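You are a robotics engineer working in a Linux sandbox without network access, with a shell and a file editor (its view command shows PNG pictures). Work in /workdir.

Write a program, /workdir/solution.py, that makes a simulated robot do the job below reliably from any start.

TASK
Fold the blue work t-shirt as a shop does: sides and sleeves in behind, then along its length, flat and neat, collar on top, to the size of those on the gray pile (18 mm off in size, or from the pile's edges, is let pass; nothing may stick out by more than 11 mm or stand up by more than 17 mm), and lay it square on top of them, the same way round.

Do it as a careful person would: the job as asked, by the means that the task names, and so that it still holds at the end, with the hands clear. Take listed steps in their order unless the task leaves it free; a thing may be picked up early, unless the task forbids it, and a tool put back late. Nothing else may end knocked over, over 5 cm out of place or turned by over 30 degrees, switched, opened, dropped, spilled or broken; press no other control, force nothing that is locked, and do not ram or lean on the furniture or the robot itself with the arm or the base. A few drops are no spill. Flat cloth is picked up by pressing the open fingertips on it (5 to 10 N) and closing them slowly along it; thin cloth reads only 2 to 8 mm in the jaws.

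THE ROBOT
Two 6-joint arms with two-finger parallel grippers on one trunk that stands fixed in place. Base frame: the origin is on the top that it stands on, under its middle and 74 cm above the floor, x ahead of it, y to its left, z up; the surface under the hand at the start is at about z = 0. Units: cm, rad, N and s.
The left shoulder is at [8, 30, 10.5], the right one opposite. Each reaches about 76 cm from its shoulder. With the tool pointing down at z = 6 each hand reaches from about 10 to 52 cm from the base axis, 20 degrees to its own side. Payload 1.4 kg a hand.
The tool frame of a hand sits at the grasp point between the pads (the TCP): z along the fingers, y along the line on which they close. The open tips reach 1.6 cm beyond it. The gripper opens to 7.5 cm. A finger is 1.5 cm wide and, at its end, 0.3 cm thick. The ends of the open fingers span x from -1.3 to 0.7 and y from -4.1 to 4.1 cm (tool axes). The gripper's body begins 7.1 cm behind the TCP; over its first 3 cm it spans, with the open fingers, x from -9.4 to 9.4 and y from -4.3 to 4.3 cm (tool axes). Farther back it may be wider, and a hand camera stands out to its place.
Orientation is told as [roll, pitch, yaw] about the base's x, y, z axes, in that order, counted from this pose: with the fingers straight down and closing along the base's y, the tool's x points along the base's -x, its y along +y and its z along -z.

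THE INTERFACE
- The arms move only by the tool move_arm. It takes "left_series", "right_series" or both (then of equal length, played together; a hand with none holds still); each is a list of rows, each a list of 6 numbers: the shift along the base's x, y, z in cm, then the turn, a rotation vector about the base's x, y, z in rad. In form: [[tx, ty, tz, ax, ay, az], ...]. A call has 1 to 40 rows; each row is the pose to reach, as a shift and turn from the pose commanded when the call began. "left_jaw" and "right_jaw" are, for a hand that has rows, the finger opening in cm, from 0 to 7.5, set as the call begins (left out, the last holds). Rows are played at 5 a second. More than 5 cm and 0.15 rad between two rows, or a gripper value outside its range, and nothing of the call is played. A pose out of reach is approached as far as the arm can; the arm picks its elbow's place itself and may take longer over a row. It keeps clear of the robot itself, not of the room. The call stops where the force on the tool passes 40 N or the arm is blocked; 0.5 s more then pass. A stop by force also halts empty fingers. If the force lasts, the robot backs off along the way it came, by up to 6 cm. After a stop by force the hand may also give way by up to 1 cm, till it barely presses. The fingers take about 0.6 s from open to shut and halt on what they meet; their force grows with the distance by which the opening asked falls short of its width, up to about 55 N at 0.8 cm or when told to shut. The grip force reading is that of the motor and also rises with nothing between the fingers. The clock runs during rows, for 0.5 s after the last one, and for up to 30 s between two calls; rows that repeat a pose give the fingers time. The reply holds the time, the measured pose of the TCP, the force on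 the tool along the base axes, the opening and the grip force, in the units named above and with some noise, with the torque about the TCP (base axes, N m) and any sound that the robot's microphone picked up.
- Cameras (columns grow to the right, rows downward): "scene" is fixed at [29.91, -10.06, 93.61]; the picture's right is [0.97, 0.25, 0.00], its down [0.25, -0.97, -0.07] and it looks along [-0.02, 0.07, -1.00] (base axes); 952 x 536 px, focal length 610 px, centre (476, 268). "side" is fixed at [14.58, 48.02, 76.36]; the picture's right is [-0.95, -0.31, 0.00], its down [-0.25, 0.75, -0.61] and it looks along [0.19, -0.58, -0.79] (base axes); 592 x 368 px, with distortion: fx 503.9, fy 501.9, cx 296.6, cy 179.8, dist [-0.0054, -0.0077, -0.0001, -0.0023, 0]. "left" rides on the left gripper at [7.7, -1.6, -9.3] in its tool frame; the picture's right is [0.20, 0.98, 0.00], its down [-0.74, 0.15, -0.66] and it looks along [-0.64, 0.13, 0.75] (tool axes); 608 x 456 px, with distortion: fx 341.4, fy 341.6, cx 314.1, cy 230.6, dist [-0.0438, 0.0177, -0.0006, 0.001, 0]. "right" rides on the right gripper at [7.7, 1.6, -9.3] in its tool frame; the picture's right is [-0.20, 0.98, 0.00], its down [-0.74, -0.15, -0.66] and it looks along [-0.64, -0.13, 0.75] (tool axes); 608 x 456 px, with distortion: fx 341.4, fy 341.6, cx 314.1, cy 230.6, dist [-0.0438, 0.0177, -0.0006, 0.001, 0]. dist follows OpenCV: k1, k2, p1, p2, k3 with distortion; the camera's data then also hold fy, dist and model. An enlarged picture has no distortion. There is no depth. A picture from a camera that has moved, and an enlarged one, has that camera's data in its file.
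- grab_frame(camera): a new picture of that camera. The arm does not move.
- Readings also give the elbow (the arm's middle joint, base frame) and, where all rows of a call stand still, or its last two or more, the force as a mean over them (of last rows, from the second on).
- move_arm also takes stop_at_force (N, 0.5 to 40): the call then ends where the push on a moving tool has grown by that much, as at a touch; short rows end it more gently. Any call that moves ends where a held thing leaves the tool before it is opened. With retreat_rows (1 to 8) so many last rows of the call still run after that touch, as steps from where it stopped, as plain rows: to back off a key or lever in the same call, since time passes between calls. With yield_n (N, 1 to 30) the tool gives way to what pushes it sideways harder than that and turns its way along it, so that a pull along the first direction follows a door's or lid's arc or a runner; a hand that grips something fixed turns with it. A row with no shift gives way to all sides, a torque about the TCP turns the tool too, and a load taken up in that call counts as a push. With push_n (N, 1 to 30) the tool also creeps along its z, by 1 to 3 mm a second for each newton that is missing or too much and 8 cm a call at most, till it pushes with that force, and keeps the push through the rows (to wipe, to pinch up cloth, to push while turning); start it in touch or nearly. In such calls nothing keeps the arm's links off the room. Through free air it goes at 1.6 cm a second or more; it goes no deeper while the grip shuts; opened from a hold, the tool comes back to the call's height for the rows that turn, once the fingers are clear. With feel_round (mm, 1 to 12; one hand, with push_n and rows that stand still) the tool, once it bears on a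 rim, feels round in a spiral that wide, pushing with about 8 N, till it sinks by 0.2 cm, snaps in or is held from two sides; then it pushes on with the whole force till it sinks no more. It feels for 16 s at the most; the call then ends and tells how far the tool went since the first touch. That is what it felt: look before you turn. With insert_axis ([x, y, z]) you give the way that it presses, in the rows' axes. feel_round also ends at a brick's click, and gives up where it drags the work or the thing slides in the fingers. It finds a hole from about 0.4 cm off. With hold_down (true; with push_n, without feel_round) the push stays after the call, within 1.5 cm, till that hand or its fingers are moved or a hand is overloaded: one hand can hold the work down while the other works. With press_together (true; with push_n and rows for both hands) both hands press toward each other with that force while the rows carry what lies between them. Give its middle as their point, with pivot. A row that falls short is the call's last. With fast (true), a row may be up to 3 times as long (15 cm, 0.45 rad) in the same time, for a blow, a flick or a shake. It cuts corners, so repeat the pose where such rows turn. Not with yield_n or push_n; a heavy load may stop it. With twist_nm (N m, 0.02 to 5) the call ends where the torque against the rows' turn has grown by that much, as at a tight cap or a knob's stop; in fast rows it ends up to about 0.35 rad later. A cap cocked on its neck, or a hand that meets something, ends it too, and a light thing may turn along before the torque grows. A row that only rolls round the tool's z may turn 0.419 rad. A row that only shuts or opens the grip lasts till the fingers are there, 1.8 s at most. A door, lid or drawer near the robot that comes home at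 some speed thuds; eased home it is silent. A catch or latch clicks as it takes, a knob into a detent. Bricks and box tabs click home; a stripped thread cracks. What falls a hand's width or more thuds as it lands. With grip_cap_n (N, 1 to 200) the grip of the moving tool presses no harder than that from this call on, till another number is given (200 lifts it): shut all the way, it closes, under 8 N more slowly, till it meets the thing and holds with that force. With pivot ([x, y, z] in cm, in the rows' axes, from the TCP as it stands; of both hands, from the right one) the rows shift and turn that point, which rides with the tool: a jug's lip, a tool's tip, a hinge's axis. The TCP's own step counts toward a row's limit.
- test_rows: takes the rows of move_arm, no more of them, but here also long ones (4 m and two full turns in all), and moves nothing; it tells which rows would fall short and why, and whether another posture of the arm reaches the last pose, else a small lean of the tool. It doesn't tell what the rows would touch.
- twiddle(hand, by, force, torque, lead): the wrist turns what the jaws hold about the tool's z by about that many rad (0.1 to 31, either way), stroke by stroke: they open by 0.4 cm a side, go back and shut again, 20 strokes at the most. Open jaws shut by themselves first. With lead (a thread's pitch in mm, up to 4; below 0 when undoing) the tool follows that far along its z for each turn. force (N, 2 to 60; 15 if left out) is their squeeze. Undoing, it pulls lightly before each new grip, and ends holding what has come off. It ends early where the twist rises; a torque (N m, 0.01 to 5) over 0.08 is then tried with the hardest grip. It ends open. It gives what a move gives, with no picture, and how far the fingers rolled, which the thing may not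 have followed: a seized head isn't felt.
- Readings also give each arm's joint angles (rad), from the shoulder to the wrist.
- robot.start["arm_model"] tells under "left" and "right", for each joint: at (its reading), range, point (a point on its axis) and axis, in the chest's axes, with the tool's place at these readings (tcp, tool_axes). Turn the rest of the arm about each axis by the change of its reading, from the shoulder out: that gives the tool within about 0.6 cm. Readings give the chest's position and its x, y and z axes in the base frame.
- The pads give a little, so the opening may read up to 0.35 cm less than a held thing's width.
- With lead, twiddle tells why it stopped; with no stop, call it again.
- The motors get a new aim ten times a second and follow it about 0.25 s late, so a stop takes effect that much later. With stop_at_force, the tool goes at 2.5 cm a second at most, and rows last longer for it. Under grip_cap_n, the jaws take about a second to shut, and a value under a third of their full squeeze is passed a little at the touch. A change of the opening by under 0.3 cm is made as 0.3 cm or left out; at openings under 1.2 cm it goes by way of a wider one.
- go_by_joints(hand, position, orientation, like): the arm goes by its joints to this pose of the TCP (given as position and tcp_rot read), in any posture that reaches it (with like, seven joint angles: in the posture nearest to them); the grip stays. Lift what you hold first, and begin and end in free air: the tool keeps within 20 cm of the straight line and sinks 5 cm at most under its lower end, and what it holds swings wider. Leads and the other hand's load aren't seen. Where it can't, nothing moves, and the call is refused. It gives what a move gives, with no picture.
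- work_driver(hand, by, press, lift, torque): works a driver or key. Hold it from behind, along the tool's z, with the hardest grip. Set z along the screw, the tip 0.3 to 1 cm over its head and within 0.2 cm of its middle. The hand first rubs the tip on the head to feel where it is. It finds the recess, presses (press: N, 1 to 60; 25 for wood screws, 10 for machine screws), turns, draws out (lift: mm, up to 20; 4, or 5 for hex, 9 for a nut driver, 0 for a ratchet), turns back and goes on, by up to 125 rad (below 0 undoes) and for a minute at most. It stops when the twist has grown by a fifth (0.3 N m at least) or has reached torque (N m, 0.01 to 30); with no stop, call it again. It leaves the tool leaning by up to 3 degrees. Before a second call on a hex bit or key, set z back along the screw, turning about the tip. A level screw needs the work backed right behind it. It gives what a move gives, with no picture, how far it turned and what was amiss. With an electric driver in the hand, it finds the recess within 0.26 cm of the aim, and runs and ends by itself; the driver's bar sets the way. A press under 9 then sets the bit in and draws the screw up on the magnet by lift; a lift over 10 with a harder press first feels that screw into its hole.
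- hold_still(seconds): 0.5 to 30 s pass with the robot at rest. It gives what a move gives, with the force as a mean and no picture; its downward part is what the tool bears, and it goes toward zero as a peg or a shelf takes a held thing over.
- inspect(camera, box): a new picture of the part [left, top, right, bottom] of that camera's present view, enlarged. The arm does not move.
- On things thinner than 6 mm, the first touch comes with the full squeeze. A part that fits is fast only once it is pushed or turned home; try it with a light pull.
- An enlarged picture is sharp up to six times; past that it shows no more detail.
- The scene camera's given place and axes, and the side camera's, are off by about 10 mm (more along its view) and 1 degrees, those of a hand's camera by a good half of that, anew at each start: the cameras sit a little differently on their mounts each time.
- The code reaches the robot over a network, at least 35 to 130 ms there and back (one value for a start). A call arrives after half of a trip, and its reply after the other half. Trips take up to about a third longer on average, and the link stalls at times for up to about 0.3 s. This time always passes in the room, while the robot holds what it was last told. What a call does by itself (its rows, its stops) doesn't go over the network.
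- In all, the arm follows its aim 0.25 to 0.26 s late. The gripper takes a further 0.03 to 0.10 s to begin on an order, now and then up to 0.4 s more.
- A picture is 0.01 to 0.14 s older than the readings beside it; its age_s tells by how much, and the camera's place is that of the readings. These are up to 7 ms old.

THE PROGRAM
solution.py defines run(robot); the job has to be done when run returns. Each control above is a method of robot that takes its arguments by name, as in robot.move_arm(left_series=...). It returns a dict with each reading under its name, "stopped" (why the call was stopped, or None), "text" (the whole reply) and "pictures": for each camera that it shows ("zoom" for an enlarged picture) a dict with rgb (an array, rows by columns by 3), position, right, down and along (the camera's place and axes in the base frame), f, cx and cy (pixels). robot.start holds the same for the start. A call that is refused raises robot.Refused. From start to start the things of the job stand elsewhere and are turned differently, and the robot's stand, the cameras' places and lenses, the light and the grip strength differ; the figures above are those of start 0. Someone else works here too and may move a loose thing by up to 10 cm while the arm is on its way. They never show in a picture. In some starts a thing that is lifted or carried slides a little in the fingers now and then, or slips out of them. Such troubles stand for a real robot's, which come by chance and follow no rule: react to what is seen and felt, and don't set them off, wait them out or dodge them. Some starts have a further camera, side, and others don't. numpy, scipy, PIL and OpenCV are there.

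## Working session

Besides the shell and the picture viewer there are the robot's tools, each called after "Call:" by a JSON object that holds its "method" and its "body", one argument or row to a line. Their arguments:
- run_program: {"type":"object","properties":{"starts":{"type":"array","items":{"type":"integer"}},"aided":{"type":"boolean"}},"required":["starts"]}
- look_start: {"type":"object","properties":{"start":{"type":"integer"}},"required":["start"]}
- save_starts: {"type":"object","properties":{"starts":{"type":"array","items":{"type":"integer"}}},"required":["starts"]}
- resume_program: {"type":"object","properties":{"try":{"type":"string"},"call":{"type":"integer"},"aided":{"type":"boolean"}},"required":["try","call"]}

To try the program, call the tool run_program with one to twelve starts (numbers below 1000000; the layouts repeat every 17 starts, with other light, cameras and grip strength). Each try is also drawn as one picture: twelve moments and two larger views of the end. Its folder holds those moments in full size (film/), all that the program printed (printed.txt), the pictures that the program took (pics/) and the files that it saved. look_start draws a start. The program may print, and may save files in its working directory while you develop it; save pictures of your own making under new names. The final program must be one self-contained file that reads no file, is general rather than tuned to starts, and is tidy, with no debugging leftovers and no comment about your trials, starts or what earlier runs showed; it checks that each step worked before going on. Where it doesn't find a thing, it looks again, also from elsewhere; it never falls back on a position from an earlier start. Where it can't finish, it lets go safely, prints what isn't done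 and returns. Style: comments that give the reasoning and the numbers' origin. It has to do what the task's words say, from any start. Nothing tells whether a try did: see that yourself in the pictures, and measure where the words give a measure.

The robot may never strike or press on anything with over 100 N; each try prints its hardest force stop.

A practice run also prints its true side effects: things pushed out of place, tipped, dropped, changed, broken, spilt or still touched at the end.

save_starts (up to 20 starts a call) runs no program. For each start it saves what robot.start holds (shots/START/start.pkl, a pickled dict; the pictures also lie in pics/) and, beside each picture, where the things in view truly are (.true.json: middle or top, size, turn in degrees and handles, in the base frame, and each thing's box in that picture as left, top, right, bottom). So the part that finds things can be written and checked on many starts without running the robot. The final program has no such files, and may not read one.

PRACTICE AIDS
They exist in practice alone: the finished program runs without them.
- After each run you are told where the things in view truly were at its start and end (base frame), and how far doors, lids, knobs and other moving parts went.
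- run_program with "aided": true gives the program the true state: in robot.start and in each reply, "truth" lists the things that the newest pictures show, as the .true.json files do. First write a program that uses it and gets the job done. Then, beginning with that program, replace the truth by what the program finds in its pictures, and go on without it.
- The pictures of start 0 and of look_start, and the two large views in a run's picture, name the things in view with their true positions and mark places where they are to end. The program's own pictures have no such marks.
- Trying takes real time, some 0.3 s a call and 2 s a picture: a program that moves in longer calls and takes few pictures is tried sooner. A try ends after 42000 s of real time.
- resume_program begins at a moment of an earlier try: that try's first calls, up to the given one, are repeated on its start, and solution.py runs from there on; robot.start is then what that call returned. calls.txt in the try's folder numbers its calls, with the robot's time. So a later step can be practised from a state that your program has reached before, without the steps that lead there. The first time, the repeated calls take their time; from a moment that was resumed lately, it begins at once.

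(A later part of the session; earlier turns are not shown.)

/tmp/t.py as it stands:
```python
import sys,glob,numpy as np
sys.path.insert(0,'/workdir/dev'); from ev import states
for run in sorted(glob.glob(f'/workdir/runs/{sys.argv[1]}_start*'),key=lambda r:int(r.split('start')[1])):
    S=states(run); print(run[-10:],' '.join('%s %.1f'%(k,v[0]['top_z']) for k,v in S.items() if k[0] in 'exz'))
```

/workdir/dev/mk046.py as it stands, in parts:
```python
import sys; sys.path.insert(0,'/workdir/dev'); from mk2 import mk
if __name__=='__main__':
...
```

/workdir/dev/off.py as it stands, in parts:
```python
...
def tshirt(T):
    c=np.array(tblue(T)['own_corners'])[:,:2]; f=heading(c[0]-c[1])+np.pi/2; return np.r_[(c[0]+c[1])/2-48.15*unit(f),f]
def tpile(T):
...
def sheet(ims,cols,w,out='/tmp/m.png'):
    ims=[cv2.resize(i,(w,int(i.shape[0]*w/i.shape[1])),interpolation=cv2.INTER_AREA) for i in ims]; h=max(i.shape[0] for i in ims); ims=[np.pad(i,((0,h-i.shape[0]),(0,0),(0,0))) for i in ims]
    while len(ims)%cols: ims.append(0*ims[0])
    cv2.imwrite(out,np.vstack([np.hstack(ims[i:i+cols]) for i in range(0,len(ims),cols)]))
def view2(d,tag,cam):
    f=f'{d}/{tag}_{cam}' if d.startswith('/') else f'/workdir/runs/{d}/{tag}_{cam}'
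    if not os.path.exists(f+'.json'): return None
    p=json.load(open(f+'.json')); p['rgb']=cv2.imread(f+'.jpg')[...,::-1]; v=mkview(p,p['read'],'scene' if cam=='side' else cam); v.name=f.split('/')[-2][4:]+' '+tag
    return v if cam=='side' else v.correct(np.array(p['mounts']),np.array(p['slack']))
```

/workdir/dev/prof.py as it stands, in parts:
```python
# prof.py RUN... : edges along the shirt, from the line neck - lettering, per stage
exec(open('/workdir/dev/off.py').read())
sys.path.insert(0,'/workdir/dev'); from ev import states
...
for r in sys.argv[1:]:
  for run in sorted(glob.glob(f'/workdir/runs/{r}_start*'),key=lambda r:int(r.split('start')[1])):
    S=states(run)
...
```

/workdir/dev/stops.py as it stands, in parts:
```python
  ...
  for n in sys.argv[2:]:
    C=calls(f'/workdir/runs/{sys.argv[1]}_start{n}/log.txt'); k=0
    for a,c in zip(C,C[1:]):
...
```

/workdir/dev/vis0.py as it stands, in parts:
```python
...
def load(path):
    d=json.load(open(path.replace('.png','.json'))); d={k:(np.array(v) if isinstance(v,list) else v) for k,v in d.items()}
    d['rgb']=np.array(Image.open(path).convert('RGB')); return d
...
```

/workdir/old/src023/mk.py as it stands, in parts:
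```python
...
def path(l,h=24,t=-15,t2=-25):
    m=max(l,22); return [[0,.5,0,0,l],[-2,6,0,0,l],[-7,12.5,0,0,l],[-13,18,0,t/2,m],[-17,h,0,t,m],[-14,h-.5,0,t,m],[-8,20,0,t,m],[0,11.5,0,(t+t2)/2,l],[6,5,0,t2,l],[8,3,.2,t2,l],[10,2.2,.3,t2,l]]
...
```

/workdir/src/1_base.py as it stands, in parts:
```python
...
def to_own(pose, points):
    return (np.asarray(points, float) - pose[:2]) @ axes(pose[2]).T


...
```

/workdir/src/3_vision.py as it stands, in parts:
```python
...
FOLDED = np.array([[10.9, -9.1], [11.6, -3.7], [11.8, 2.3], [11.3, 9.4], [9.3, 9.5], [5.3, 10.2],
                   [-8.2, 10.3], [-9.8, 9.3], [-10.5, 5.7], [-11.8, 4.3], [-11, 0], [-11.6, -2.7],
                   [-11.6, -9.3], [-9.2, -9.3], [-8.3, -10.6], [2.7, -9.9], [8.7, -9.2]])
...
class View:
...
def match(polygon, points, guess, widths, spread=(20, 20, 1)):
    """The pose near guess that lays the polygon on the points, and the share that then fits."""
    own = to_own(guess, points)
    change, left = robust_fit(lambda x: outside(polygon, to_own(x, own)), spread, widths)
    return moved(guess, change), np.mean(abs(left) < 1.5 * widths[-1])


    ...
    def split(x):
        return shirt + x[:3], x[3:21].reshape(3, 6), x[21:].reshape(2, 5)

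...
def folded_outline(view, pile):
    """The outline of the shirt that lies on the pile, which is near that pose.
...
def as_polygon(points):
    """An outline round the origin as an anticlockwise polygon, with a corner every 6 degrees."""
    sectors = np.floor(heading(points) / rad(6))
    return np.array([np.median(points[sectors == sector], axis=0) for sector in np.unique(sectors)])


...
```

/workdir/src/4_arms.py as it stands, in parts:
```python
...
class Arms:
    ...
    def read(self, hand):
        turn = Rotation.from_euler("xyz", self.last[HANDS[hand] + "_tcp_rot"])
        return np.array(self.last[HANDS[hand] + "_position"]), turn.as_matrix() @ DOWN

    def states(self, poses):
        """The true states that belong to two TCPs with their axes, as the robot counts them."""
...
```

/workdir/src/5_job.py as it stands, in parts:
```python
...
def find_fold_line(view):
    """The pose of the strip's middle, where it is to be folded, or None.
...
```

View /tmp/m.png

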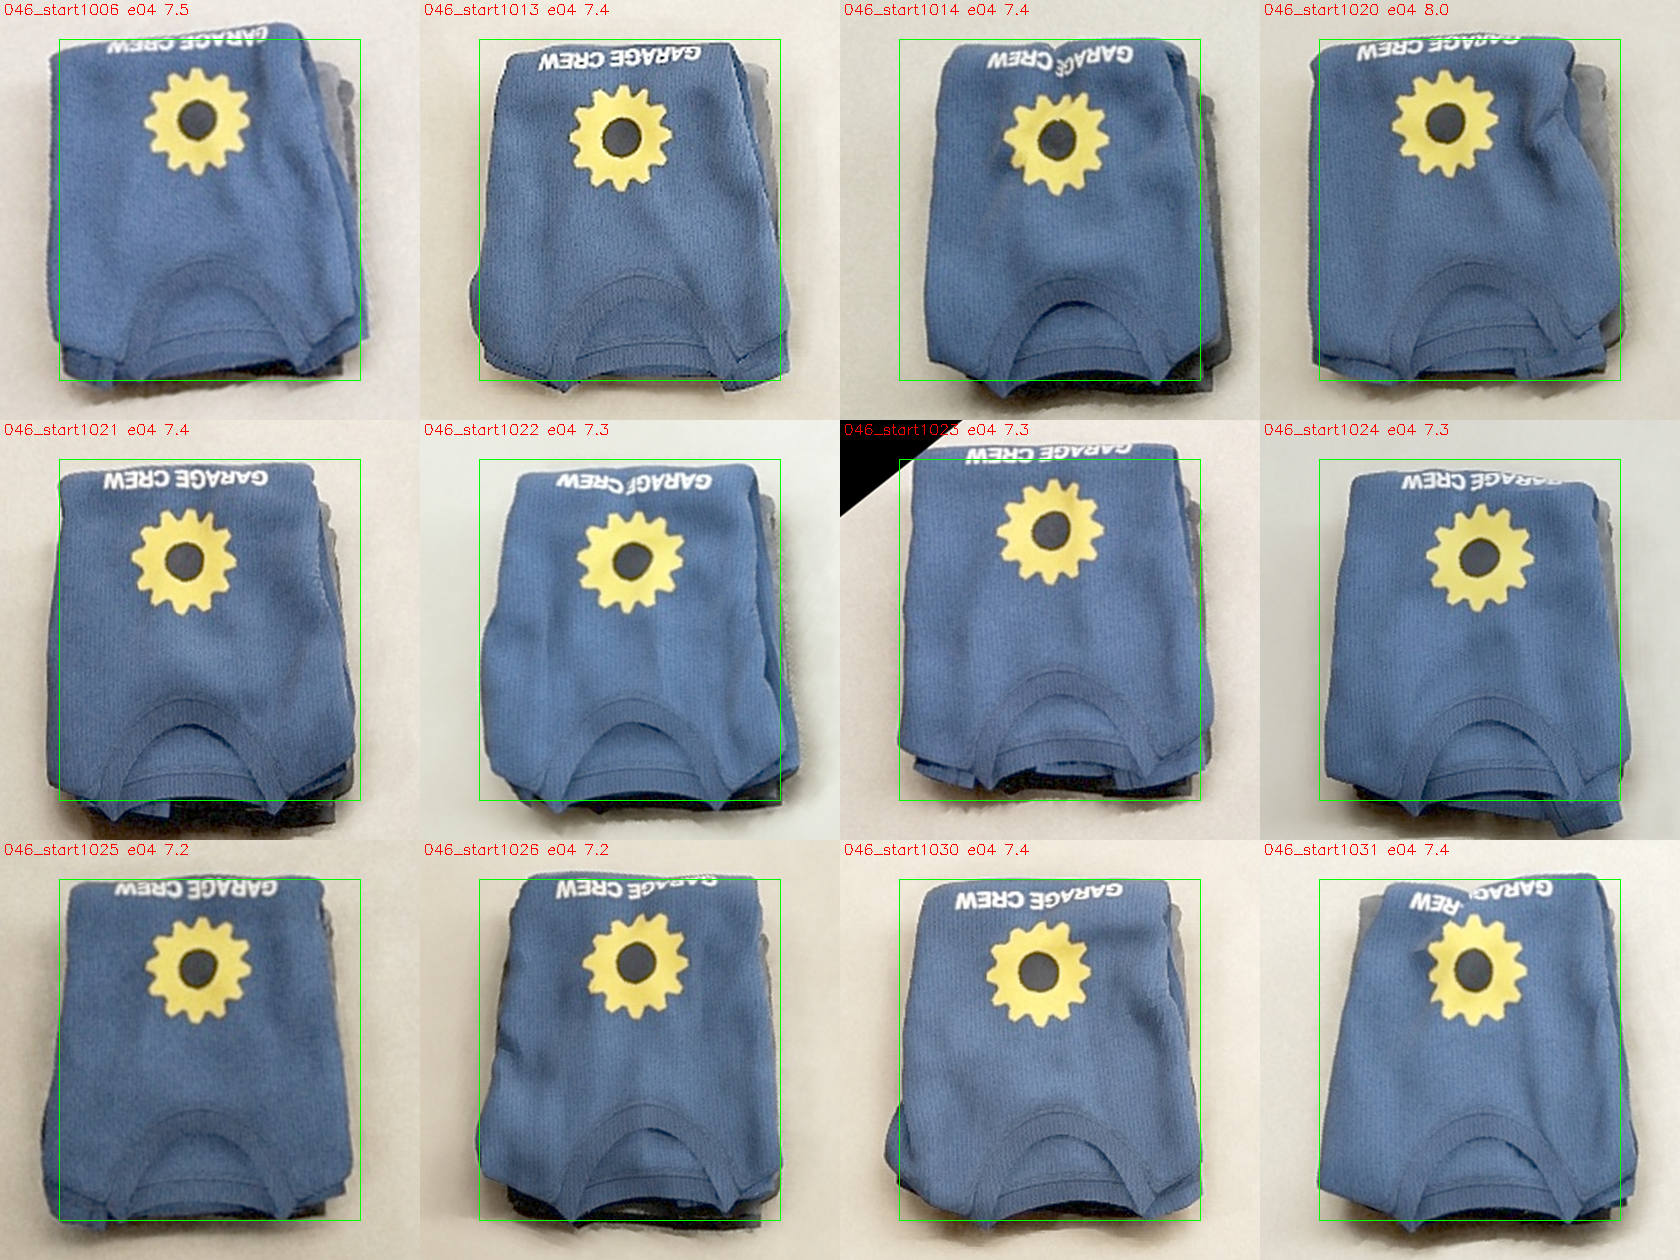

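```bash
cd /workdir; cat dev/off.py | head -40; cat > /tmp/hx.py <<'E'
exec(open('/workdir/dev/off.py').read())
sys.path.insert(0,'/workdir/dev'); from ev import states
np.set_printoptions(precision=1,sign=' ',floatmode='fixed'); R=[]
print('strip (fold line frame): hemR x,y hemL x,y neck x,y | lay: hemR x,y,z hemL x,y,z neck x,y | end hemR xyz hemL xyz')
for r in sys.argv[1:]:
  for run in sorted(glob.glob(f'/workdir/runs/{r}_start*'),key=lambda r:int(r.split('start')[1])):
    S=states(run)
    if 'e01' not in S: continue
    v=view2(run,'g01','scene'); t=S['g01'][0]; p=find_fold_line(v)
    O=to_own(p,np.array(t['own_corners'])[:2,:2]); n=to_own(p,t['neck'][:2]); a=np.r_[O.ravel(),n]
    out=[a]
    for tag in ('e01',max(k for k in S if k[0]=='e')):
        t,up,lo=S[tag]; C=np.array(t['own_corners'])[:2]; O=np.c_[to_own(up,C[:,:2]),C[:,2]]; n=to_own(up,t['neck'][:2]); out.append(np.r_[O.ravel(),n])
    print(run[-13:].replace('start',''),*out); R.append(np.concatenate(out))
R=np.array(R); print(R.mean(0),R.std(0),sep='\n'); np.save('/tmp/hx.npy',R)
E
timeout 280 python3 /tmp/hx.py 045 046
```

```text
# offline harness for the perception in src/
import sys,json,glob,os,time,re,pickle
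exec(''.join(open(f).read() for f in sorted(glob.glob('/workdir/src/[123]_*.py'))))
np.set_printoptions(suppress=True,precision=2,linewidth=200)
def truth0(n): return sum([json.load(open(f))['things'] for f in sorted(glob.glob(f'/workdir/shots/{n}/pics/000_*.true.json'))],[])
def tblue(T): return [t for t in T if 'blue' in t['name']][0]
def tshirt(T):
    c=np.array(tblue(T)['own_corners'])[:,:2]; f=heading(c[0]-c[1])+np.pi/2; return np.r_[(c[0]+c[1])/2-48.15*unit(f),f]
def tpile(T):
    t=[t for t in T if 'gray' in t['name'] and t['centre'][2]>2]; return np.r_[t[0]['centre'][:2],rad(t[0]['yaw']-90)] if t else None
def mkview(p,o,cam):
    tips=[];tools=[];balls=[]
    for i,h in enumerate(HANDS):
        M=Rotation.from_euler('xyz',o[h+'_tcp_rot']); R=M.as_matrix()@DOWN; tip=np.array(o[h+'_position'])+TIP*R[:,2]; tips.append(tip); tools.append(R)
        balls.append(arm_shape(i,np.r_[tip,M.as_euler('ZXY')*[1,1,-1]],np.zeros(5))[1])
    if cam=='scene': v=View(p,balls)
    else: i=HANDS.index(cam); v=View(p,balls,i,tips[i],tools[i],o[cam+'_gripper_width'])
    v.truth=p.get('truth') or []; v.rgb=p['rgb']; v.tips=tips; return v
def view(run,tag,cam,cal=None):
    f=f'/workdir/runs/{run}/{tag}_{cam}'
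    if not os.path.exists(f+'.json'): return None
    p=json.load(open(f+'.json')); p['rgb']=cv2.imread(f+'.jpg')[...,::-1]; v=mkview(p,p['read'],cam)
    if cal is not None: v.correct(cal[1],cal[2])
    return v
def view0(n):
    o=pickle.load(open(f'/workdir/shots/{n}/start.pkl','rb')); return mkview(o['pictures']['scene'],o,'scene')
def diff(a,b): return None if a is None or b is None else np.r_[to_own(b,a[:2]),np.degrees(wrap(a[2]-b[2]))]
def pix(v,P,z):
    s=v.sights_to(np.asarray(P,float).reshape(-1,2),z); s=np.c_[np.clip(s[:,:2],-1.5,1.5),np.ones(len(s))]
    return cv2.projectPoints(s,np.zeros(3),np.zeros(3),v.lens,v.distortion)[0][:,0] if len(s) else np.zeros((0,2))
def canvas(v): return np.ascontiguousarray((255*(v.rgb[...,::-1]/255.)**.7).astype(np.uint8))
def dots(im,v,P,z,c,r=1):
    for q in pix(v,P,z): cv2.circle(im,(int(round(q[0])),int(round(q[1]))),r,c,-1)
def poly(im,v,P,z,c):
    P=np.asarray(P,float); P=np.vstack([np.linspace(a,b,6) for a,b in zip(P,np.roll(P,-1,0))]); cv2.polylines(im,[np.round(pix(v,P,z)*4).astype(np.int32)],True,c,1,cv2.LINE_AA,2)
def sheet(ims,cols,w,out='/tmp/m.png'):
    ims=[cv2.resize(i,(w,int(i.shape[0]*w/i.shape[1])),interpolation=cv2.INTER_AREA) for i in ims]; h=max(i.shape[0] for i in ims); ims=[np.pad(i,((0,h-i.shape[0]),(0,0),(0,0))) for i in ims]
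    while len(ims)%cols: ims.append(0*ims[0])
    cv2.imwrite(out,np.vstack([np.hstack(ims[i:i+cols]) for i in range(0,len(ims),cols)]))
def view2(d,tag,cam):
strip (fold line frame): hemR x,y hemL x,y neck x,y | lay: hemR x,y,z hemL x,y,z neck x,y | end hemR xyz hemL xyzTraceback (most recent call last):
  File "/tmp/hx.py", line 9, in <module>
    v=view2(run,'g01','scene'); t=S['g01'][0]; p=find_fold_line(v)
                                                 ^^^^^^^^^^^^^^
NameError: name 'find_fold_line' is not defined
```

```bash
cd /workdir; sed -i "1a exec(open('/workdir/src/4_arms.py').read()+open('/workdir/src/5_job.py').read())" /tmp/hx.py; timeout 280 python3 /tmp/hx.py 045 046
```

```text
strip (fold line frame): hemR x,y hemL x,y neck x,y | lay: hemR x,y,z hemL x,y,z neck x,y | end hemR xyz hemL xyz
/045_145 [ 25.1  -6.1  23.8   1.3 -21.8  -1.0] [-12.1  -8.7   4.9 -11.8   6.0   5.2  -9.9  -2.7] [-12.3  -7.0   4.8 -11.9   6.1   5.2  -9.9  -1.9]
045_1004 [ 24.8  -7.1  24.8   3.7 -22.2  -0.2] [-11.7 -10.8   6.0 -12.7   6.0   4.6 -10.1   1.0] [-11.7  -7.4   5.9 -12.6   6.0   4.8  -9.8   1.2]
045_1005 [ 25.3  -3.0  25.1   3.9 -21.9   0.3] [-11.4  -7.7   5.1 -10.8   5.2   4.8 -11.3   0.7] [-11.5  -6.2   5.3 -10.7   5.4   4.6 -11.4   0.9]
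045_1006 [ 25.2  -2.4  25.2   5.8 -22.3  -0.3] [-11.4  -6.0   4.5 -10.1  12.1   1.4 -10.2  -0.1] [-11.5  -5.9   4.5  -9.9  12.4   1.4 -10.0   0.0]
045_1007 [ 25.4  -4.7  23.4  -0.3 -22.1  -1.0] [-13.0  -7.4   5.0 -10.6   4.7   4.9 -11.0   1.5] [-13.0  -6.1   5.6 -10.8   4.8   4.9 -11.0   2.1]
045_1009 [ 25.4  -3.1  23.4   3.6 -21.7   0.2] [-12.5  -6.0   5.6 -12.1   5.1   5.2 -11.2  -0.6] [-12.5  -5.8   5.3 -12.0   5.1   5.2 -11.1  -0.4]
045_1010 [ 25.0  -6.3  24.9   1.8 -21.9   0.0] [-12.3  -5.8   5.2 -11.2   8.2   5.8 -10.5  -1.3] [-11.8  -6.5   5.3 -11.5   7.0   5.7 -10.0  -1.6]
045_1013 [ 24.2  -6.7  23.2   3.6 -21.8   1.1] [-13.8  -8.3   3.5 -11.5   9.2   5.1 -10.2  -1.8] [-13.6  -8.0   3.4 -11.4   8.7   5.1 -10.1  -1.6]
045_1014 [ 24.9  -5.0  24.9   5.5 -22.0   0.8] [-11.4  -5.9   4.7 -12.4  10.4   3.4 -11.3   1.8] [-11.3  -3.7   5.1 -12.2  10.7   3.2 -11.4   2.6]
045_1017 [ 25.2  -6.2  24.8   2.8 -21.8  -0.6] [-11.5  -9.1   5.0 -11.8   8.9   4.7 -10.1  -0.5] [-11.8  -7.4   4.9 -11.8   8.7   4.8 -10.0  -0.3]
045_1018 [ 24.2  -6.4  24.6   0.9 -22.4   2.5] [-10.1  -8.0   4.9 -10.8   4.2   4.6 -11.1   3.0] [-10.1  -7.7   4.8 -10.7   4.2   4.6 -11.3   3.2]
045_1019 [ 24.3  -7.1  24.7   0.4 -22.3  -0.2] [-12.5  -5.3   5.2 -12.3   7.9   5.2  -9.8   0.1] [-12.5  -5.4   5.1 -12.3   7.5   5.3  -9.5  -0.2]
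046_1006 [ 24.8  -2.3  24.8   6.6 -22.1  -1.7] [-11.5  -8.0   4.5 -13.2   8.4   4.6 -10.6  -0.7] [-11.7  -7.4   4.5 -12.9   8.3   4.3 -10.5  -0.8]
046_1013 [ 24.3  -1.6  24.7   1.5 -22.2   0.8] [-12.8  -7.3   4.5 -12.6   7.5   4.1 -11.0   0.0] [-12.9  -7.1   4.6 -12.7   6.8   4.3 -11.1  -0.2]
046_1014 [ 24.8  -2.4  24.8   2.1 -22.1   0.9] [-10.6  -3.0   5.0  -9.9   6.1   5.0 -11.0  -0.6] [-10.6  -2.9   4.9 -10.1   6.5   4.7 -11.0  -0.6]
046_1020 [ 24.9  -5.3  25.0   1.4 -21.9  -0.3] [-12.1  -3.9   5.0 -12.4   6.1   4.6  -9.9  -0.5] [-12.0  -3.9   5.0 -12.3   5.7   4.5  -9.8  -0.6]
046_1021 [ 24.3  -2.9  24.7   2.5 -22.6   0.0] [-11.4  -6.4   4.3 -12.5   4.2   4.6 -11.4   1.1] [-11.1  -5.9   4.3 -12.6   4.0   4.6 -11.3   1.1]
046_1022 [ 25.2  -3.4  25.0   2.0 -21.5   0.5] [-11.6  -5.5   4.6 -11.4  11.5   4.1 -11.1   0.4] [-11.8  -5.1   4.5 -11.8   9.0   4.7 -11.1   0.3]
046_1023 [ 24.3  -2.6  24.3   3.6 -22.6   0.4] [-11.6  -5.4   4.4 -11.4   9.5   4.2 -10.4   0.1] [-11.7  -5.5   4.6 -11.5   6.5   5.0  -9.7  -0.7]
046_1024 [ 25.3  -1.4  24.9   1.6 -21.8   0.7] [-14.2  -6.3   3.9  -9.5   8.9   5.1 -10.9  -0.7] [-13.9  -6.4   3.6 -10.1   8.0   4.7 -11.0  -0.7]
046_1025 [ 25.2  -3.6  25.1   1.8 -22.0  -1.5] [-11.9  -5.3   5.2 -13.1   7.8   4.7 -11.2  -0.2] [-11.9  -4.6   4.7 -12.9   8.1   4.7 -10.9  -0.1]
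046_1026 [ 25.0  -2.2  24.2   0.0 -22.0   0.5] [-10.9  -3.9   4.6  -9.9   4.3   4.6 -10.4  -1.2] [-11.0  -4.2   4.6  -9.9   3.9   4.6 -10.2  -0.8]
046_1030 [ 24.3  -4.6  24.2  -0.1 -22.2   0.7] [-12.5  -7.2   5.4 -12.4   4.9   4.3 -11.3  -1.2] [-12.7  -6.8   5.3 -12.3   5.0   4.3 -11.2  -0.9]
046_1031 [ 24.9  -3.8  23.7  -1.3 -22.1   1.5] [-12.1  -7.6   4.5 -12.0   5.6   4.4 -11.4  -0.8] [-12.1  -6.9   4.7 -12.1   5.4   4.4 -11.6  -0.5]
[ 24.8  -4.2  24.5   2.3 -22.1   0.2 -12.0  -6.6   4.8 -11.6   7.2   4.5 -10.7  -0.1 -12.0  -6.0   4.8 -11.6   6.8   4.6 -10.6  -0.0]
[ 0.4  1.8  0.6  1.9  0.3  0.9  0.9  1.8  0.5  1.0  2.3  0.8  0.5  1.2  0.9  1.3  0.5  0.9  2.1  0.8  0.7  1.3]
```

```bash
cd /workdir; for r in $(ls runs | cut -c1-3 | sort -u | tail -14); do echo "== $r"; cat runs/${r}_*/log.txt 2>/dev/null | grep -h '^EXTRA' | sort | uniq -c | sort -rn | head -8 | cut -c1-200; head -qn1 runs/${r}_*/log.txt 2>/dev/null | sort | uniq -c | sort -rn | head -2 | cut -c1-420; done
```

```text
== 029
      1 {'half': (9.3, 9.1, 9.3), 'turn': [(90, (36.2, -12.5, 18), [[16.5, -5.5], [-14, 5.5]], [-90, -60], [20, 0])], 'sf': 6, 'open': 6, 'ph': -3, 'px': (37, 38), 'inset': 3.8, 'at': 1.0, 'up': [[0, 0.5, 0, 0, 14], [-2, 6, 0.35, 0, 16], [-6, 13, 0.7, 5, 20], [-10, 19, 0.7, 12, 24], [-13, 25, 0.7, 20, 26], [-13.4, 27.5, 0.7, 20, 26]], 'down': [[-16.9, 27.287499999999998, 0.7, 20, 26], [-15.0, 26.175, 0.7, 18, 26], [-
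      1 {'half': (9.3, 9.1, 9.3), 'turn': [(90, (36.2, -12.5, 18), [[16.5, -5.5], [-14, 5.5]], [-90, -60], [20, 0])], 'sf': 6, 'open': 6, 'ph': -3, 'px': (37, 38), 'inset': 2.2, 'at': 1.0, 'up': [[0, 0.5, 0, 0, 14], [-2, 6, 0.0, 0, 16], [-6, 13, 0.0, 5, 20], [-10, 19, 0.0, 12, 24], [-13, 25, 0.0, 20, 26], [-13.4, 27.5, 0.0, 20, 26]], 'down': [[-18.4, 26.599999999999998, 0.0, 20, 26], [-17.5, 24.8, 0.0, 18, 26], [-12.
== 030
      1 {'half': (9.4, 9.1, 9.3), 'turn': [(90, (36.2, -12.5, 18), [[16.5, -5.5], [-14, 5.5]], [-90, -60], [20, 0])], 'sf': 6, 'open': 6, 'ph': -3, 'px': (37, 38), 'inset': 5, 'at': 1.0, 'up': [[0, 0.5, 0, 0, 14], [-2, 6, 0, 0, 20.0], [-6, 13, 0, 5, 28.0], [-10, 19, 0, 12, 36], [-13, 25, 0, 20, 38], [-13.4, 27.5, 0, 20, 38]], 'down': [[-16.9, 27.287499999999998, 0, 20, 38], [-15.0, 26.175, 0, 18, 38], [-9.8, 23.6875,
      1 {'half': (9.4, 9.1, 9.3), 'turn': [(90, (36.2, -12.5, 18), [[16.5, -5.5], [-14, 5.5]], [-90, -60], [20, 0])], 'sf': 6, 'open': 6, 'ph': -3, 'px': (37, 38), 'inset': 5, 'at': 1.0, 'up': [[0, 0.5, 0, 0, 14], [-2, 6, 0, 0, 16.0], [-6, 13, 0, 5, 20.0], [-10, 19, 0, 12, 24], [-13, 25, 0, 20, 26], [-13.4, 27.5, 0, 20, 26]], 'down': [[-16.9, 27.287499999999998, 0, 20, 26], [-15.0, 26.175, 0, 18, 26], [-9.8, 23.6875,
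== 031
      1 {'half': (9.3, 9.1, 9.3), 'turn': [(90, (37, -11, 28), [[17, -5.5], [-14, 5.5]], [-90, -60], [20, 0]), (30, (39, -17.5, 4), [[-10, 5], [20, -4]], [-100, 0], [35, 20])], 'sf': 6, 'open': 7.5, 'ph': -3, 'px': (38, 39.5), 'gap': 31, 'grip': 5.2, 'at': 1.0, 'up': [[0, 0.5, 0, 0, 31], [-2, 6, 0, 0, 31], [-5.5, 13, 0, 5, 31], [-9, 19, 0, 10, 31], [-11, 25, 0, 16, 31], [-11.3, 27.5, 0, 16, 31]], 'down': [[-16.9, 27.
      1 {'half': (9.3, 9.1, 9.3), 'turn': [(90, (37, -11, 28), [[17, -5.5], [-14, 5.5]], [-90, -60], [20, 0]), (30, (39, -17.5, 4), [[-10, 5], [20, -4]], [-100, 0], [35, 20])], 'sf': 6, 'open': 7.5, 'ph': -3, 'px': (38, 39.5), 'gap': 31, 'grip': 4.3, 'at': 1.0, 'up': [[0, 0.5, 0, 0, 31], [-2, 6, 0, 0, 31], [-5.5, 13, 0, 5, 31], [-9, 19, 0, 10, 31], [-11, 25, 0, 16, 31], [-11.3, 27.5, 0, 16, 31]], 'down': [[-16.9, 27.
== 032
      3 {'all': 'NEAR_ENOUGH=0', 'do': 'SIDE_GRIPS[0,1]=9.2', 'code': '11'}
      3 {'all': 'NEAR_ENOUGH=0', 'do': 'SIDE_GRIPS[0,1]=8.7', 'code': '10'}
== 033
      2 {'all': 'put_back=lambda *a: True', 'finish': ['S', (10,), (5,), (-2,), 'S'], 'do': 'SIDE_GRIPS[:,1]=[9.7,9.4];NUDGE=[(14.5, 3), (11.2, 3), (9.6, 4.6), (9.6, 4.6), (13, 4.6)];NUDGE_TILT=22', 'code': '1011'}
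      1 {'all': 'put_back=lambda *a: True', 'finish': ['S', (10,), (5,), (-2,), 'S'], 'do': 'SIDE_GRIPS[:,1]=[9.7,9.4];NUDGE=[(14.5, 4.5), (11.2, 4.5), (9.6, 4.5), (9.6, 4.5), (13, 4.5)];NUDGE_TILT=4', 'code': '1000'}
== 034
      2 {'all': 'put_back=lambda *a: True', 'do': 'SIDE_GRIPS[:,1]=[9.3,9.0]', 'finish': ['V', [], 'S', 'V', [(10, 4, 0), (10, -4, 0)], [(4, 8, -90), (0, 8, -90), (4, -8, -90), (0, -8, -90)], [(6, 4, -90), (6, -4, -90), (-2, 4, -90), (-2, -4, -90)], 'V'], 'code': '001'}
      2 {'all': 'put_back=lambda *a: True', 'do': 'SIDE_GRIPS[:,1]=[9.3,9.0]', 'finish': ['V', ('M', 6.5, 5), 'S', 'V', [(10, 4, 0), (10, -4, 0)], [(4, 8, -90), (0, 8, -90), (4, -8, -90), (0, -8, -90)], [(6, 4, -90), (6, -4, -90), (-2, 4, -90), (-2, -4, -90)], 'V'], 'code': '011'}
== 035
      4 {'finish': [('S', (-2.5, -6, -9.5), 9.4), [(6, 8, -90), (6, -8, -90)], [(10, 4, 0), (10, -4, 0)], [(2.5, 8, -90), (2.5, -8, -90)], ('S', (-6, -9.5), 9.6), [(-1, 8, -90), (-1, -8, -90)]], 'do': 'SIDE_GRIPS[:,1]=[9.6, 8.6]', 'code': '10'}
      4 {'finish': [('S', (-2.5, -6, -9.5), 9.4), [(6, 8, -90), (6, -8, -90)], [(10, 4, 0), (10, -4, 0)], [(2.5, 8, -90), (2.5, -8, -90)], ('S', (-6, -9.5), 9.6), [(-1, 8, -90), (-1, -8, -90)]], 'do': 'SIDE_GRIPS[:,1]=[9.3, 9.0]', 'code': '00'}
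== 036
     12 {}
== 037
      4 {'finish': [('P', [(6, 8, -90), (6, -8, -90), (10, 4, 0), (10, -4, 0), (2.5, 8, -90), (2.5, -8, -90), (-4, 8, -90), (-4, -8, -90)]), ('N', 0.1, 0, 0, 4.5, 4), ('N', 0.25, 1, 0, 4.5, 4), ('P', [(-5, 5, -90), (-5, -5, -90)]), ('P', [(-7, 8, -90), (-7, -8, -90)]), ('N', 0.25, 0, -0.3, 4.5, 4)], 'code': '10'}
      4 {'finish': [('N', 0.1, 0, 0.9, 5.2, 55), ('P', [(6, 8, -90), (6, -8, -90), (10, 4, 0), (10, -4, 0), (2.5, 8, -90), (2.5, -8, -90)]), ('N', 0.1, 1, 0, 5.0, 55), ('P', [(-4, 8, -90), (-4, -8, -90)]), ('N', 0.25, 0, -0.9, 4.5, 4), ('P', [(-7, 8, -90), (-7, -8, -90)])], 'code': '01'}
== 038
     12 {'extra': [[(10, 0, 0)], [(6, 4, -90), (6, -4, -90)], [(7, 0, -90)], [(-1, 4, -90), (-1, -4, -90)]]}
== 039
     12 {}
== 044
      3 {'do': 'FOLD_SKEW=rad(2.5);NUDGE_Z=4.5', 'code': '10'}
      3 {'do': 'FOLD_SKEW=rad(2.5);NUDGE_Z=4.0', 'code': '11'}
== 045
     12 EXTRA pat_flat(arms,pile,[(-4,8,-90),(-4,-8,-90)])
     12 EXTRA pat_flat(arms,pile,[(-4,6.5,-90),(-4,-6.5,-90)])
     12 EXTRA nudge_sides(arms,pile,overhang(outline)+0.5,1.8)
     12 EXTRA light_pats(arms,pile,[(-4,8,-90),(-4,-8,-90)],5.7)
     12 {'extra': ['nudge_sides(arms,pile,overhang(outline)+0.5,1.8)', 'light_pats(arms,pile,[(-4,8,-90),(-4,-8,-90)],5.7)', 'pat_flat(arms,pile,[(-4,6.5,-90),(-4,-6.5,-90)])', 'pat_flat(arms,pile,[(-4,8,-90),(-4,-8,-90)])']}
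== 046
     12 {}
```

```bash
cd /workdir; ls runs/046*/z01_side.jpg; python3 - <<'E'
import cv2,glob,numpy as np
ims=[]
for n in (1020,1024,1031,1021,1030,1022):
    im=cv2.imread(f'/workdir/runs/046_start{n}/film.png'); print(im.shape)
print(sorted(glob.glob('/workdir/runs/046_start1020/film/*')))
E
```

```text
runs/046_start1006/z01_side.jpg
runs/046_start1013/z01_side.jpg
runs/046_start1014/z01_side.jpg
runs/046_start1020/z01_side.jpg
runs/046_start1021/z01_side.jpg
runs/046_start1022/z01_side.jpg
runs/046_start1023/z01_side.jpg
runs/046_start1024/z01_side.jpg
runs/046_start1025/z01_side.jpg
runs/046_start1026/z01_side.jpg
runs/046_start1030/z01_side.jpg
runs/046_start1031/z01_side.jpg
(1000, 1280, 3)
(1000, 1280, 3)
(1000, 1280, 3)
(1000, 1280, 3)
(1000, 1280, 3)
(1000, 1280, 3)
['/workdir/runs/046_start1020/film/00_0s.png', '/workdir/runs/046_start1020/film/01_25s.png', '/workdir/runs/046_start1020/film/02_55s.png', '/workdir/runs/046_start1020/film/03_77s.png', '/workdir/runs/046_start1020/film/04_97s.png', '/workdir/runs/046_start1020/film/05_126s.png', '/workdir/runs/046_start1020/film/06_166s.png', '/workdir/runs/046_start1020/film/07_208s.png', '/workdir/runs/046_start1020/film/08_259s.png', '/workdir/runs/046_start1020/film/09_298s.png', '/workdir/runs/046_start1020/film/10_342s.png', '/workdir/runs/046_start1020/film/11_361s.png']
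```

```bash
cd /workdir; cat > /tmp/sv.py <<'E'
exec(open('/workdir/dev/off.py').read())
sys.path.insert(0,'/workdir/dev'); from ev import states
ims=[]
for n in sys.argv[2].split(','):
    run=f'/workdir/runs/{sys.argv[1]}_start{n}'; S=states(run); k=max(k for k in S if k[0]=='e'); t,up,lo=S[k]
    p=json.load(open(run+'/x00_side.json')); im=cv2.imread(run+'/x00_side.jpg')
    d=np.r_[up[:2],5]-p['position']; c=[p['cx']+p['f']*(d@p['right'])/(d@p['along']),p['cy']+p['f']*(d@p['down'])/(d@p['along'])]
    im=cv2.getRectSubPix(im,(200,180),tuple(c)); im=cv2.resize((255*(im/255.)**.6).astype(np.uint8),None,fx=3,fy=3,interpolation=cv2.INTER_CUBIC); cv2.putText(im,f'{n} {t["top_z"]}',(3,20),0,.7,(0,0,255),2); ims.append(im)
sheet(ims,3,600)
E
python3 /tmp/sv.py 046 1020,1024,1031,1021,1030,1022; python3 /tmp/t.py 038
```

```text
38_start35 e01 8.9 e02 9.1 e03 8.1 e04 7.9 e05 8.3 e06 8.3 e07 8.3 e08 8.3 e09 8.3 z01 8.2
38_start36 e01 8.7 e02 8.8 e03 8.1 e04 7.7 e05 8.5 e06 8.4 e07 8.4 e08 8.4 e09 8.3 z01 8.2
38_start37 e01 8.1 e02 8.1 e03 7.2 e04 7.1 e05 7.1 e06 7.1 e07 7.2 e08 7.2 e09 7.1 z01 7.1
38_start38 e01 8.4 e02 8.4 e03 7.3 e04 7.2 e05 7.2 e06 7.2 e07 7.3 e08 7.3 e09 7.3 z01 7.3
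38_start39 e01 7.8 e02 7.8 e03 7.3 e04 7.0 e05 7.1 e06 7.1 e07 7.1 e08 7.1 e09 7.0 z01 7.0
38_start42 e01 7.8 e02 7.8 e03 7.3 e04 7.4 e05 7.4 e06 7.4 e07 7.4 e08 7.4 e09 7.4 z01 7.4
38_start43 e01 7.9 e02 7.9 e03 7.1 e04 7.2 e05 7.2 e06 7.2 e07 7.2 e08 7.2 e09 7.2 z01 7.2
38_start45 e01 8.7 e02 8.7 e03 7.7 e04 7.7 e05 7.7 e06 7.5 e07 7.5 e08 7.5 e09 6.9 z01 6.9
38_start46 e01 9.0 e02 8.9 e03 8.4 e04 7.7 e05 7.7 e06 7.7 e07 7.7 e08 7.7 e09 7.7 z01 7.7
38_start47 e01 7.9 e02 7.9 e03 7.1 e04 6.9 e05 7.2 e06 7.2 e07 7.2 e08 7.2 e09 7.1 z01 7.1
38_start48 e01 8.2 e02 8.2 e03 7.4 e04 7.1 e05 7.2 e06 7.2 e07 7.2 e08 7.2 e09 7.2 z01 7.2
38_start50 e01 8.0 e02 8.1 e03 7.2 e04 7.2 e05 7.2 e06 7.3 e07 7.3 e08 7.3 e09 7.2 z01 7.2
```

View /tmp/m.png

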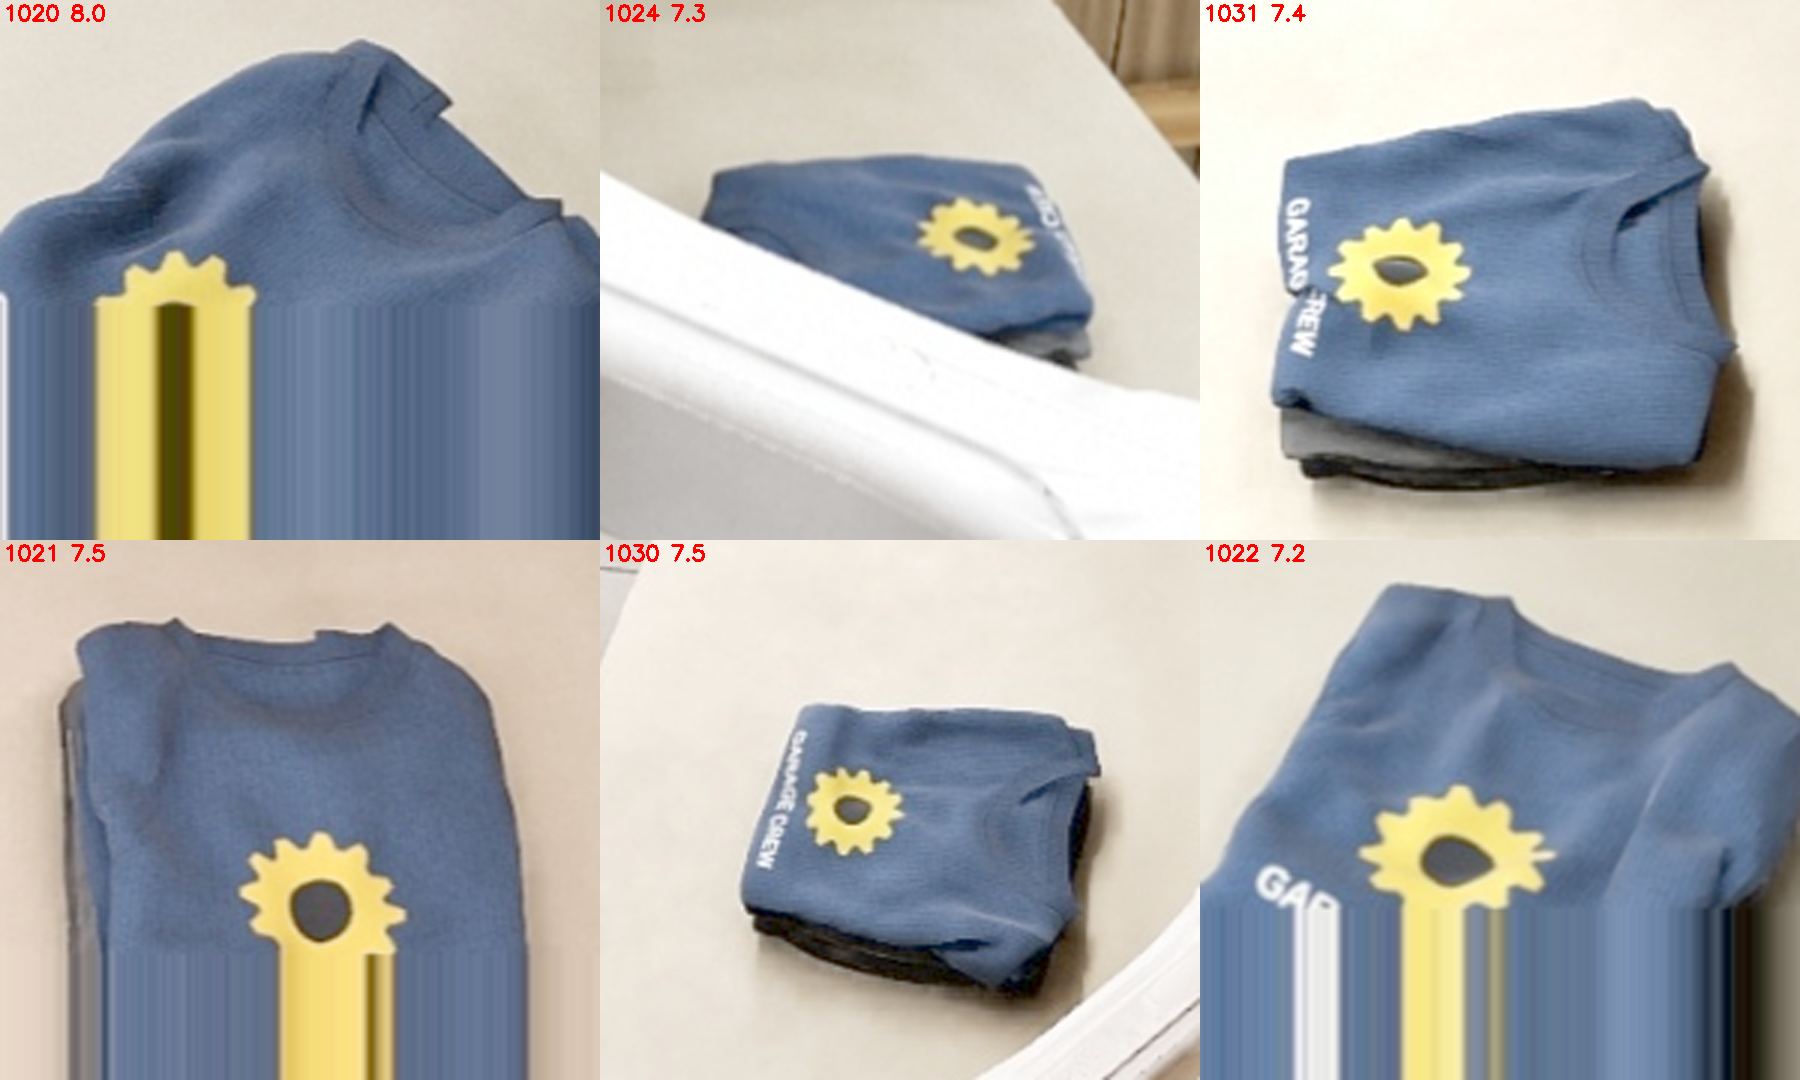

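```bash
cd /workdir; mkdir -p old/src046; cp src/*.py old/src046/; cat > /tmp/lie.py <<'E'
exec(open('/workdir/dev/off.py').read())
sys.path.insert(0,'/workdir/dev'); from ev import states
np.set_printoptions(precision=1,sign=' ',floatmode='fixed'); R=[]
def edge(P,x,s):
    q=P[(abs(P[:,0]-x)<1.5)&(P[:,1]*s>5),1]*s; return q.max() if len(q) else np.nan
for r in sys.argv[1:]:
  for run in sorted(glob.glob(f'/workdir/runs/{r}_start*'),key=lambda r:int(r.split('start')[1])):
    S=states(run)
    if 'e02' not in S: continue
    t,up,lo=S['e02']; v=view2(run,'e02','scene'); P=as_polygon(to_own(up,folded_outline(v,up)))
    lie,_=match(FOLDED,P,np.zeros(3),(3,3,3),(3,3,.2)); Q=to_own(lie,P)
    f=lambda P:np.r_[[edge(P,x,s) for s in (1,-1) for x in (8,3,-4)],P[(abs(P[:,1]-5)<3),0].max(),P[(abs(P[:,1]+5)<3),0].max()]
    R.append(np.r_[f(P),f(Q)]); print(run[-8:],lie*[1,1,57.3],f(P),f(Q),S[max(k for k in S if k[0]=='e')][0]['top_z'])
R=np.array(R); print(np.nanmean(R,0),np.nanstd(R,0),sep='\n')
E
timeout 280 python3 /tmp/lie.py 045 046
```

```text
start145 [ 0.1 -0.4  0.8] [  nan   nan  10.7   9.8  11.1  12.2 -11.0 -10.7] [  nan   nan  11.4   9.5  10.4  11.7 -10.8 -10.8] 7.2
tart1004 [-0.1 -0.0  0.6] [ 10.1  10.7  11.1   9.5  10.8  11.3  12.3  12.0] [ 10.1  10.7  11.2   9.5  10.7  11.2  12.4  12.0] 7.7
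tart1005 [-0.7 -0.7  0.3] [  8.7   9.5   9.5  10.0  10.9  11.6  11.7  11.6] [  9.3  10.4  10.1   9.4  10.3  11.0  12.4  12.3] 7.1
tart1006 [-0.0  0.6  0.5] [ 10.2  11.2  11.2   8.3   9.2  10.5  12.1  12.2] [  9.6  10.6  10.7   8.9   9.6  11.0  12.2  12.2] 7.1
tart1007 [-0.7  0.2 -1.4] [  8.7  10.4  11.2   9.1   9.5   9.8  12.0  11.0] [  9.3  10.2  10.8   9.3   9.7  10.2  12.6  11.7] 7.3
tart1009 [-0.8  0.1  0.6] [  9.2   9.3  10.3   8.1   9.3  10.2  10.4  11.8] [  9.0   9.2  10.3   8.3   9.4  10.3  11.3  12.5] 7.2
tart1010 [-0.6 -0.1 -0.5] [  9.3   9.9  10.4   9.8   9.8   9.9  11.6  11.4] [  9.7  10.1  10.4   9.8   9.7   9.9  12.1  12.0] 7.4
tart1013 [-0.7 -0.6  0.5] [  9.4  10.0  10.4  10.2  10.8  12.3  11.2  10.8] [  9.9  10.6  11.0   9.7  10.3  11.7  12.0  11.5] 7.1
tart1014 [-1.1 -0.1  0.5] [  8.4   9.2  10.8   8.5   9.5  11.1  10.2  11.1] [  8.7   9.6  11.1   9.0   9.8  10.9  11.3  12.1] 7.6
tart1017 [-0.0  0.3  0.4] [  9.5  10.3  11.2   8.6   9.8  10.2  12.2  12.8] [  9.1  10.0  10.9   9.0  10.1  10.4  12.5  12.8] 7.5
tart1018 [-0.2 -0.5  0.2] [  9.4   9.7   9.8  10.4  11.0  10.8  12.5  12.6] [  9.8  10.2  10.3   9.9  10.6  10.3  11.5  12.8] 7.3
tart1019 [-0.4  0.4 -0.3] [ 10.0  10.7  11.0   8.9   9.5  10.3  11.1  11.8] [  9.6  10.3  10.7   9.2  10.0  10.7  12.7  12.2] 7.2
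tart1006 [-0.3  0.6  2.2] [ 11.3  11.2  11.0   8.1   9.3  10.6  10.8  12.7] [ 10.3  10.3  10.7   8.9  10.0  11.0  11.4  12.9] 7.5
tart1013 [-1.0 -0.1  1.6] [  9.5   9.8  10.0   8.4   9.5  10.5  10.0  11.0] [  9.5   9.9  10.4   8.5   9.5  10.7  11.2  11.9] 7.4
tart1014 [-0.5 -0.9  0.5] [  7.7   7.7   8.7   9.8  10.2  11.1  11.5  12.0] [  8.5   8.7   9.8   9.0   9.3  10.2  12.1  12.5] 7.4
tart1020 [-0.4  0.8  2.1] [ 11.1  11.3  10.7   7.6   8.4  10.7  10.8  11.8] [ 10.1  10.4  10.3   8.8   9.3  11.3  12.0  12.1] 8.0
tart1021 [-1.0  0.8  1.0] [ 10.2  11.1  11.4   7.8   8.7  10.1  10.2  11.6] [  9.3  10.3  10.6   8.9   9.7  10.8  12.1  12.5] 7.5
tart1022 [-0.9 -0.4  0.1] [  8.6   9.3  10.2   9.2  10.2  10.9  10.9  11.1] [  9.2   9.8  10.6   9.2   9.8  10.5  11.8  12.0] 7.2
tart1023 [ 0.3 -0.1  0.8] [  9.8  10.2  10.1   9.7   9.9  10.7  12.7  12.8] [  9.9  10.3  10.3   9.5   9.8  10.5  12.5  12.4] 7.6
tart1024 [-1.2 -0.5 -0.2] [  8.5   9.2   9.4   8.9   9.4  10.8  11.2  10.2] [  9.1   9.8   9.6   8.4   8.9  10.7  12.4  11.3] 7.3
tart1025 [-0.5  0.9  0.0] [ 10.1  10.5  11.1   7.9   8.5   8.8  11.4  12.2] [  9.2   9.6  11.0   8.9   9.5   9.7  11.9  12.7] 7.2
tart1026 [-0.0 -0.3  0.1] [  8.3   8.5  10.2   9.0   9.5  10.3  11.8  11.7] [  8.6   8.8  10.5   8.7   9.2  10.0  11.9  11.8] 7.2
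tart1030 [-0.5 -0.0  0.4] [  9.2   9.8  10.3   8.5   9.4  10.4  11.3  11.5] [  9.2   9.8  10.3   8.6   9.4  10.4  11.8  11.9] 7.5
tart1031 [-0.4 -0.8 -0.1] [  7.5   8.4   9.3  10.1  10.7  11.0  11.3  11.9] [  8.4   9.3  10.2   9.3   9.9  10.2  11.7  12.3] 7.4
[  9.3   9.9  10.4   9.0   9.8  10.7  10.4  10.8   9.4   9.9  10.6   9.1   9.8  10.6  11.0  11.2]
[ 0.9  0.9  0.7  0.8  0.8  0.7  4.5  4.5  0.5  0.5  0.4  0.4  0.4  0.5  4.6  4.6]
```

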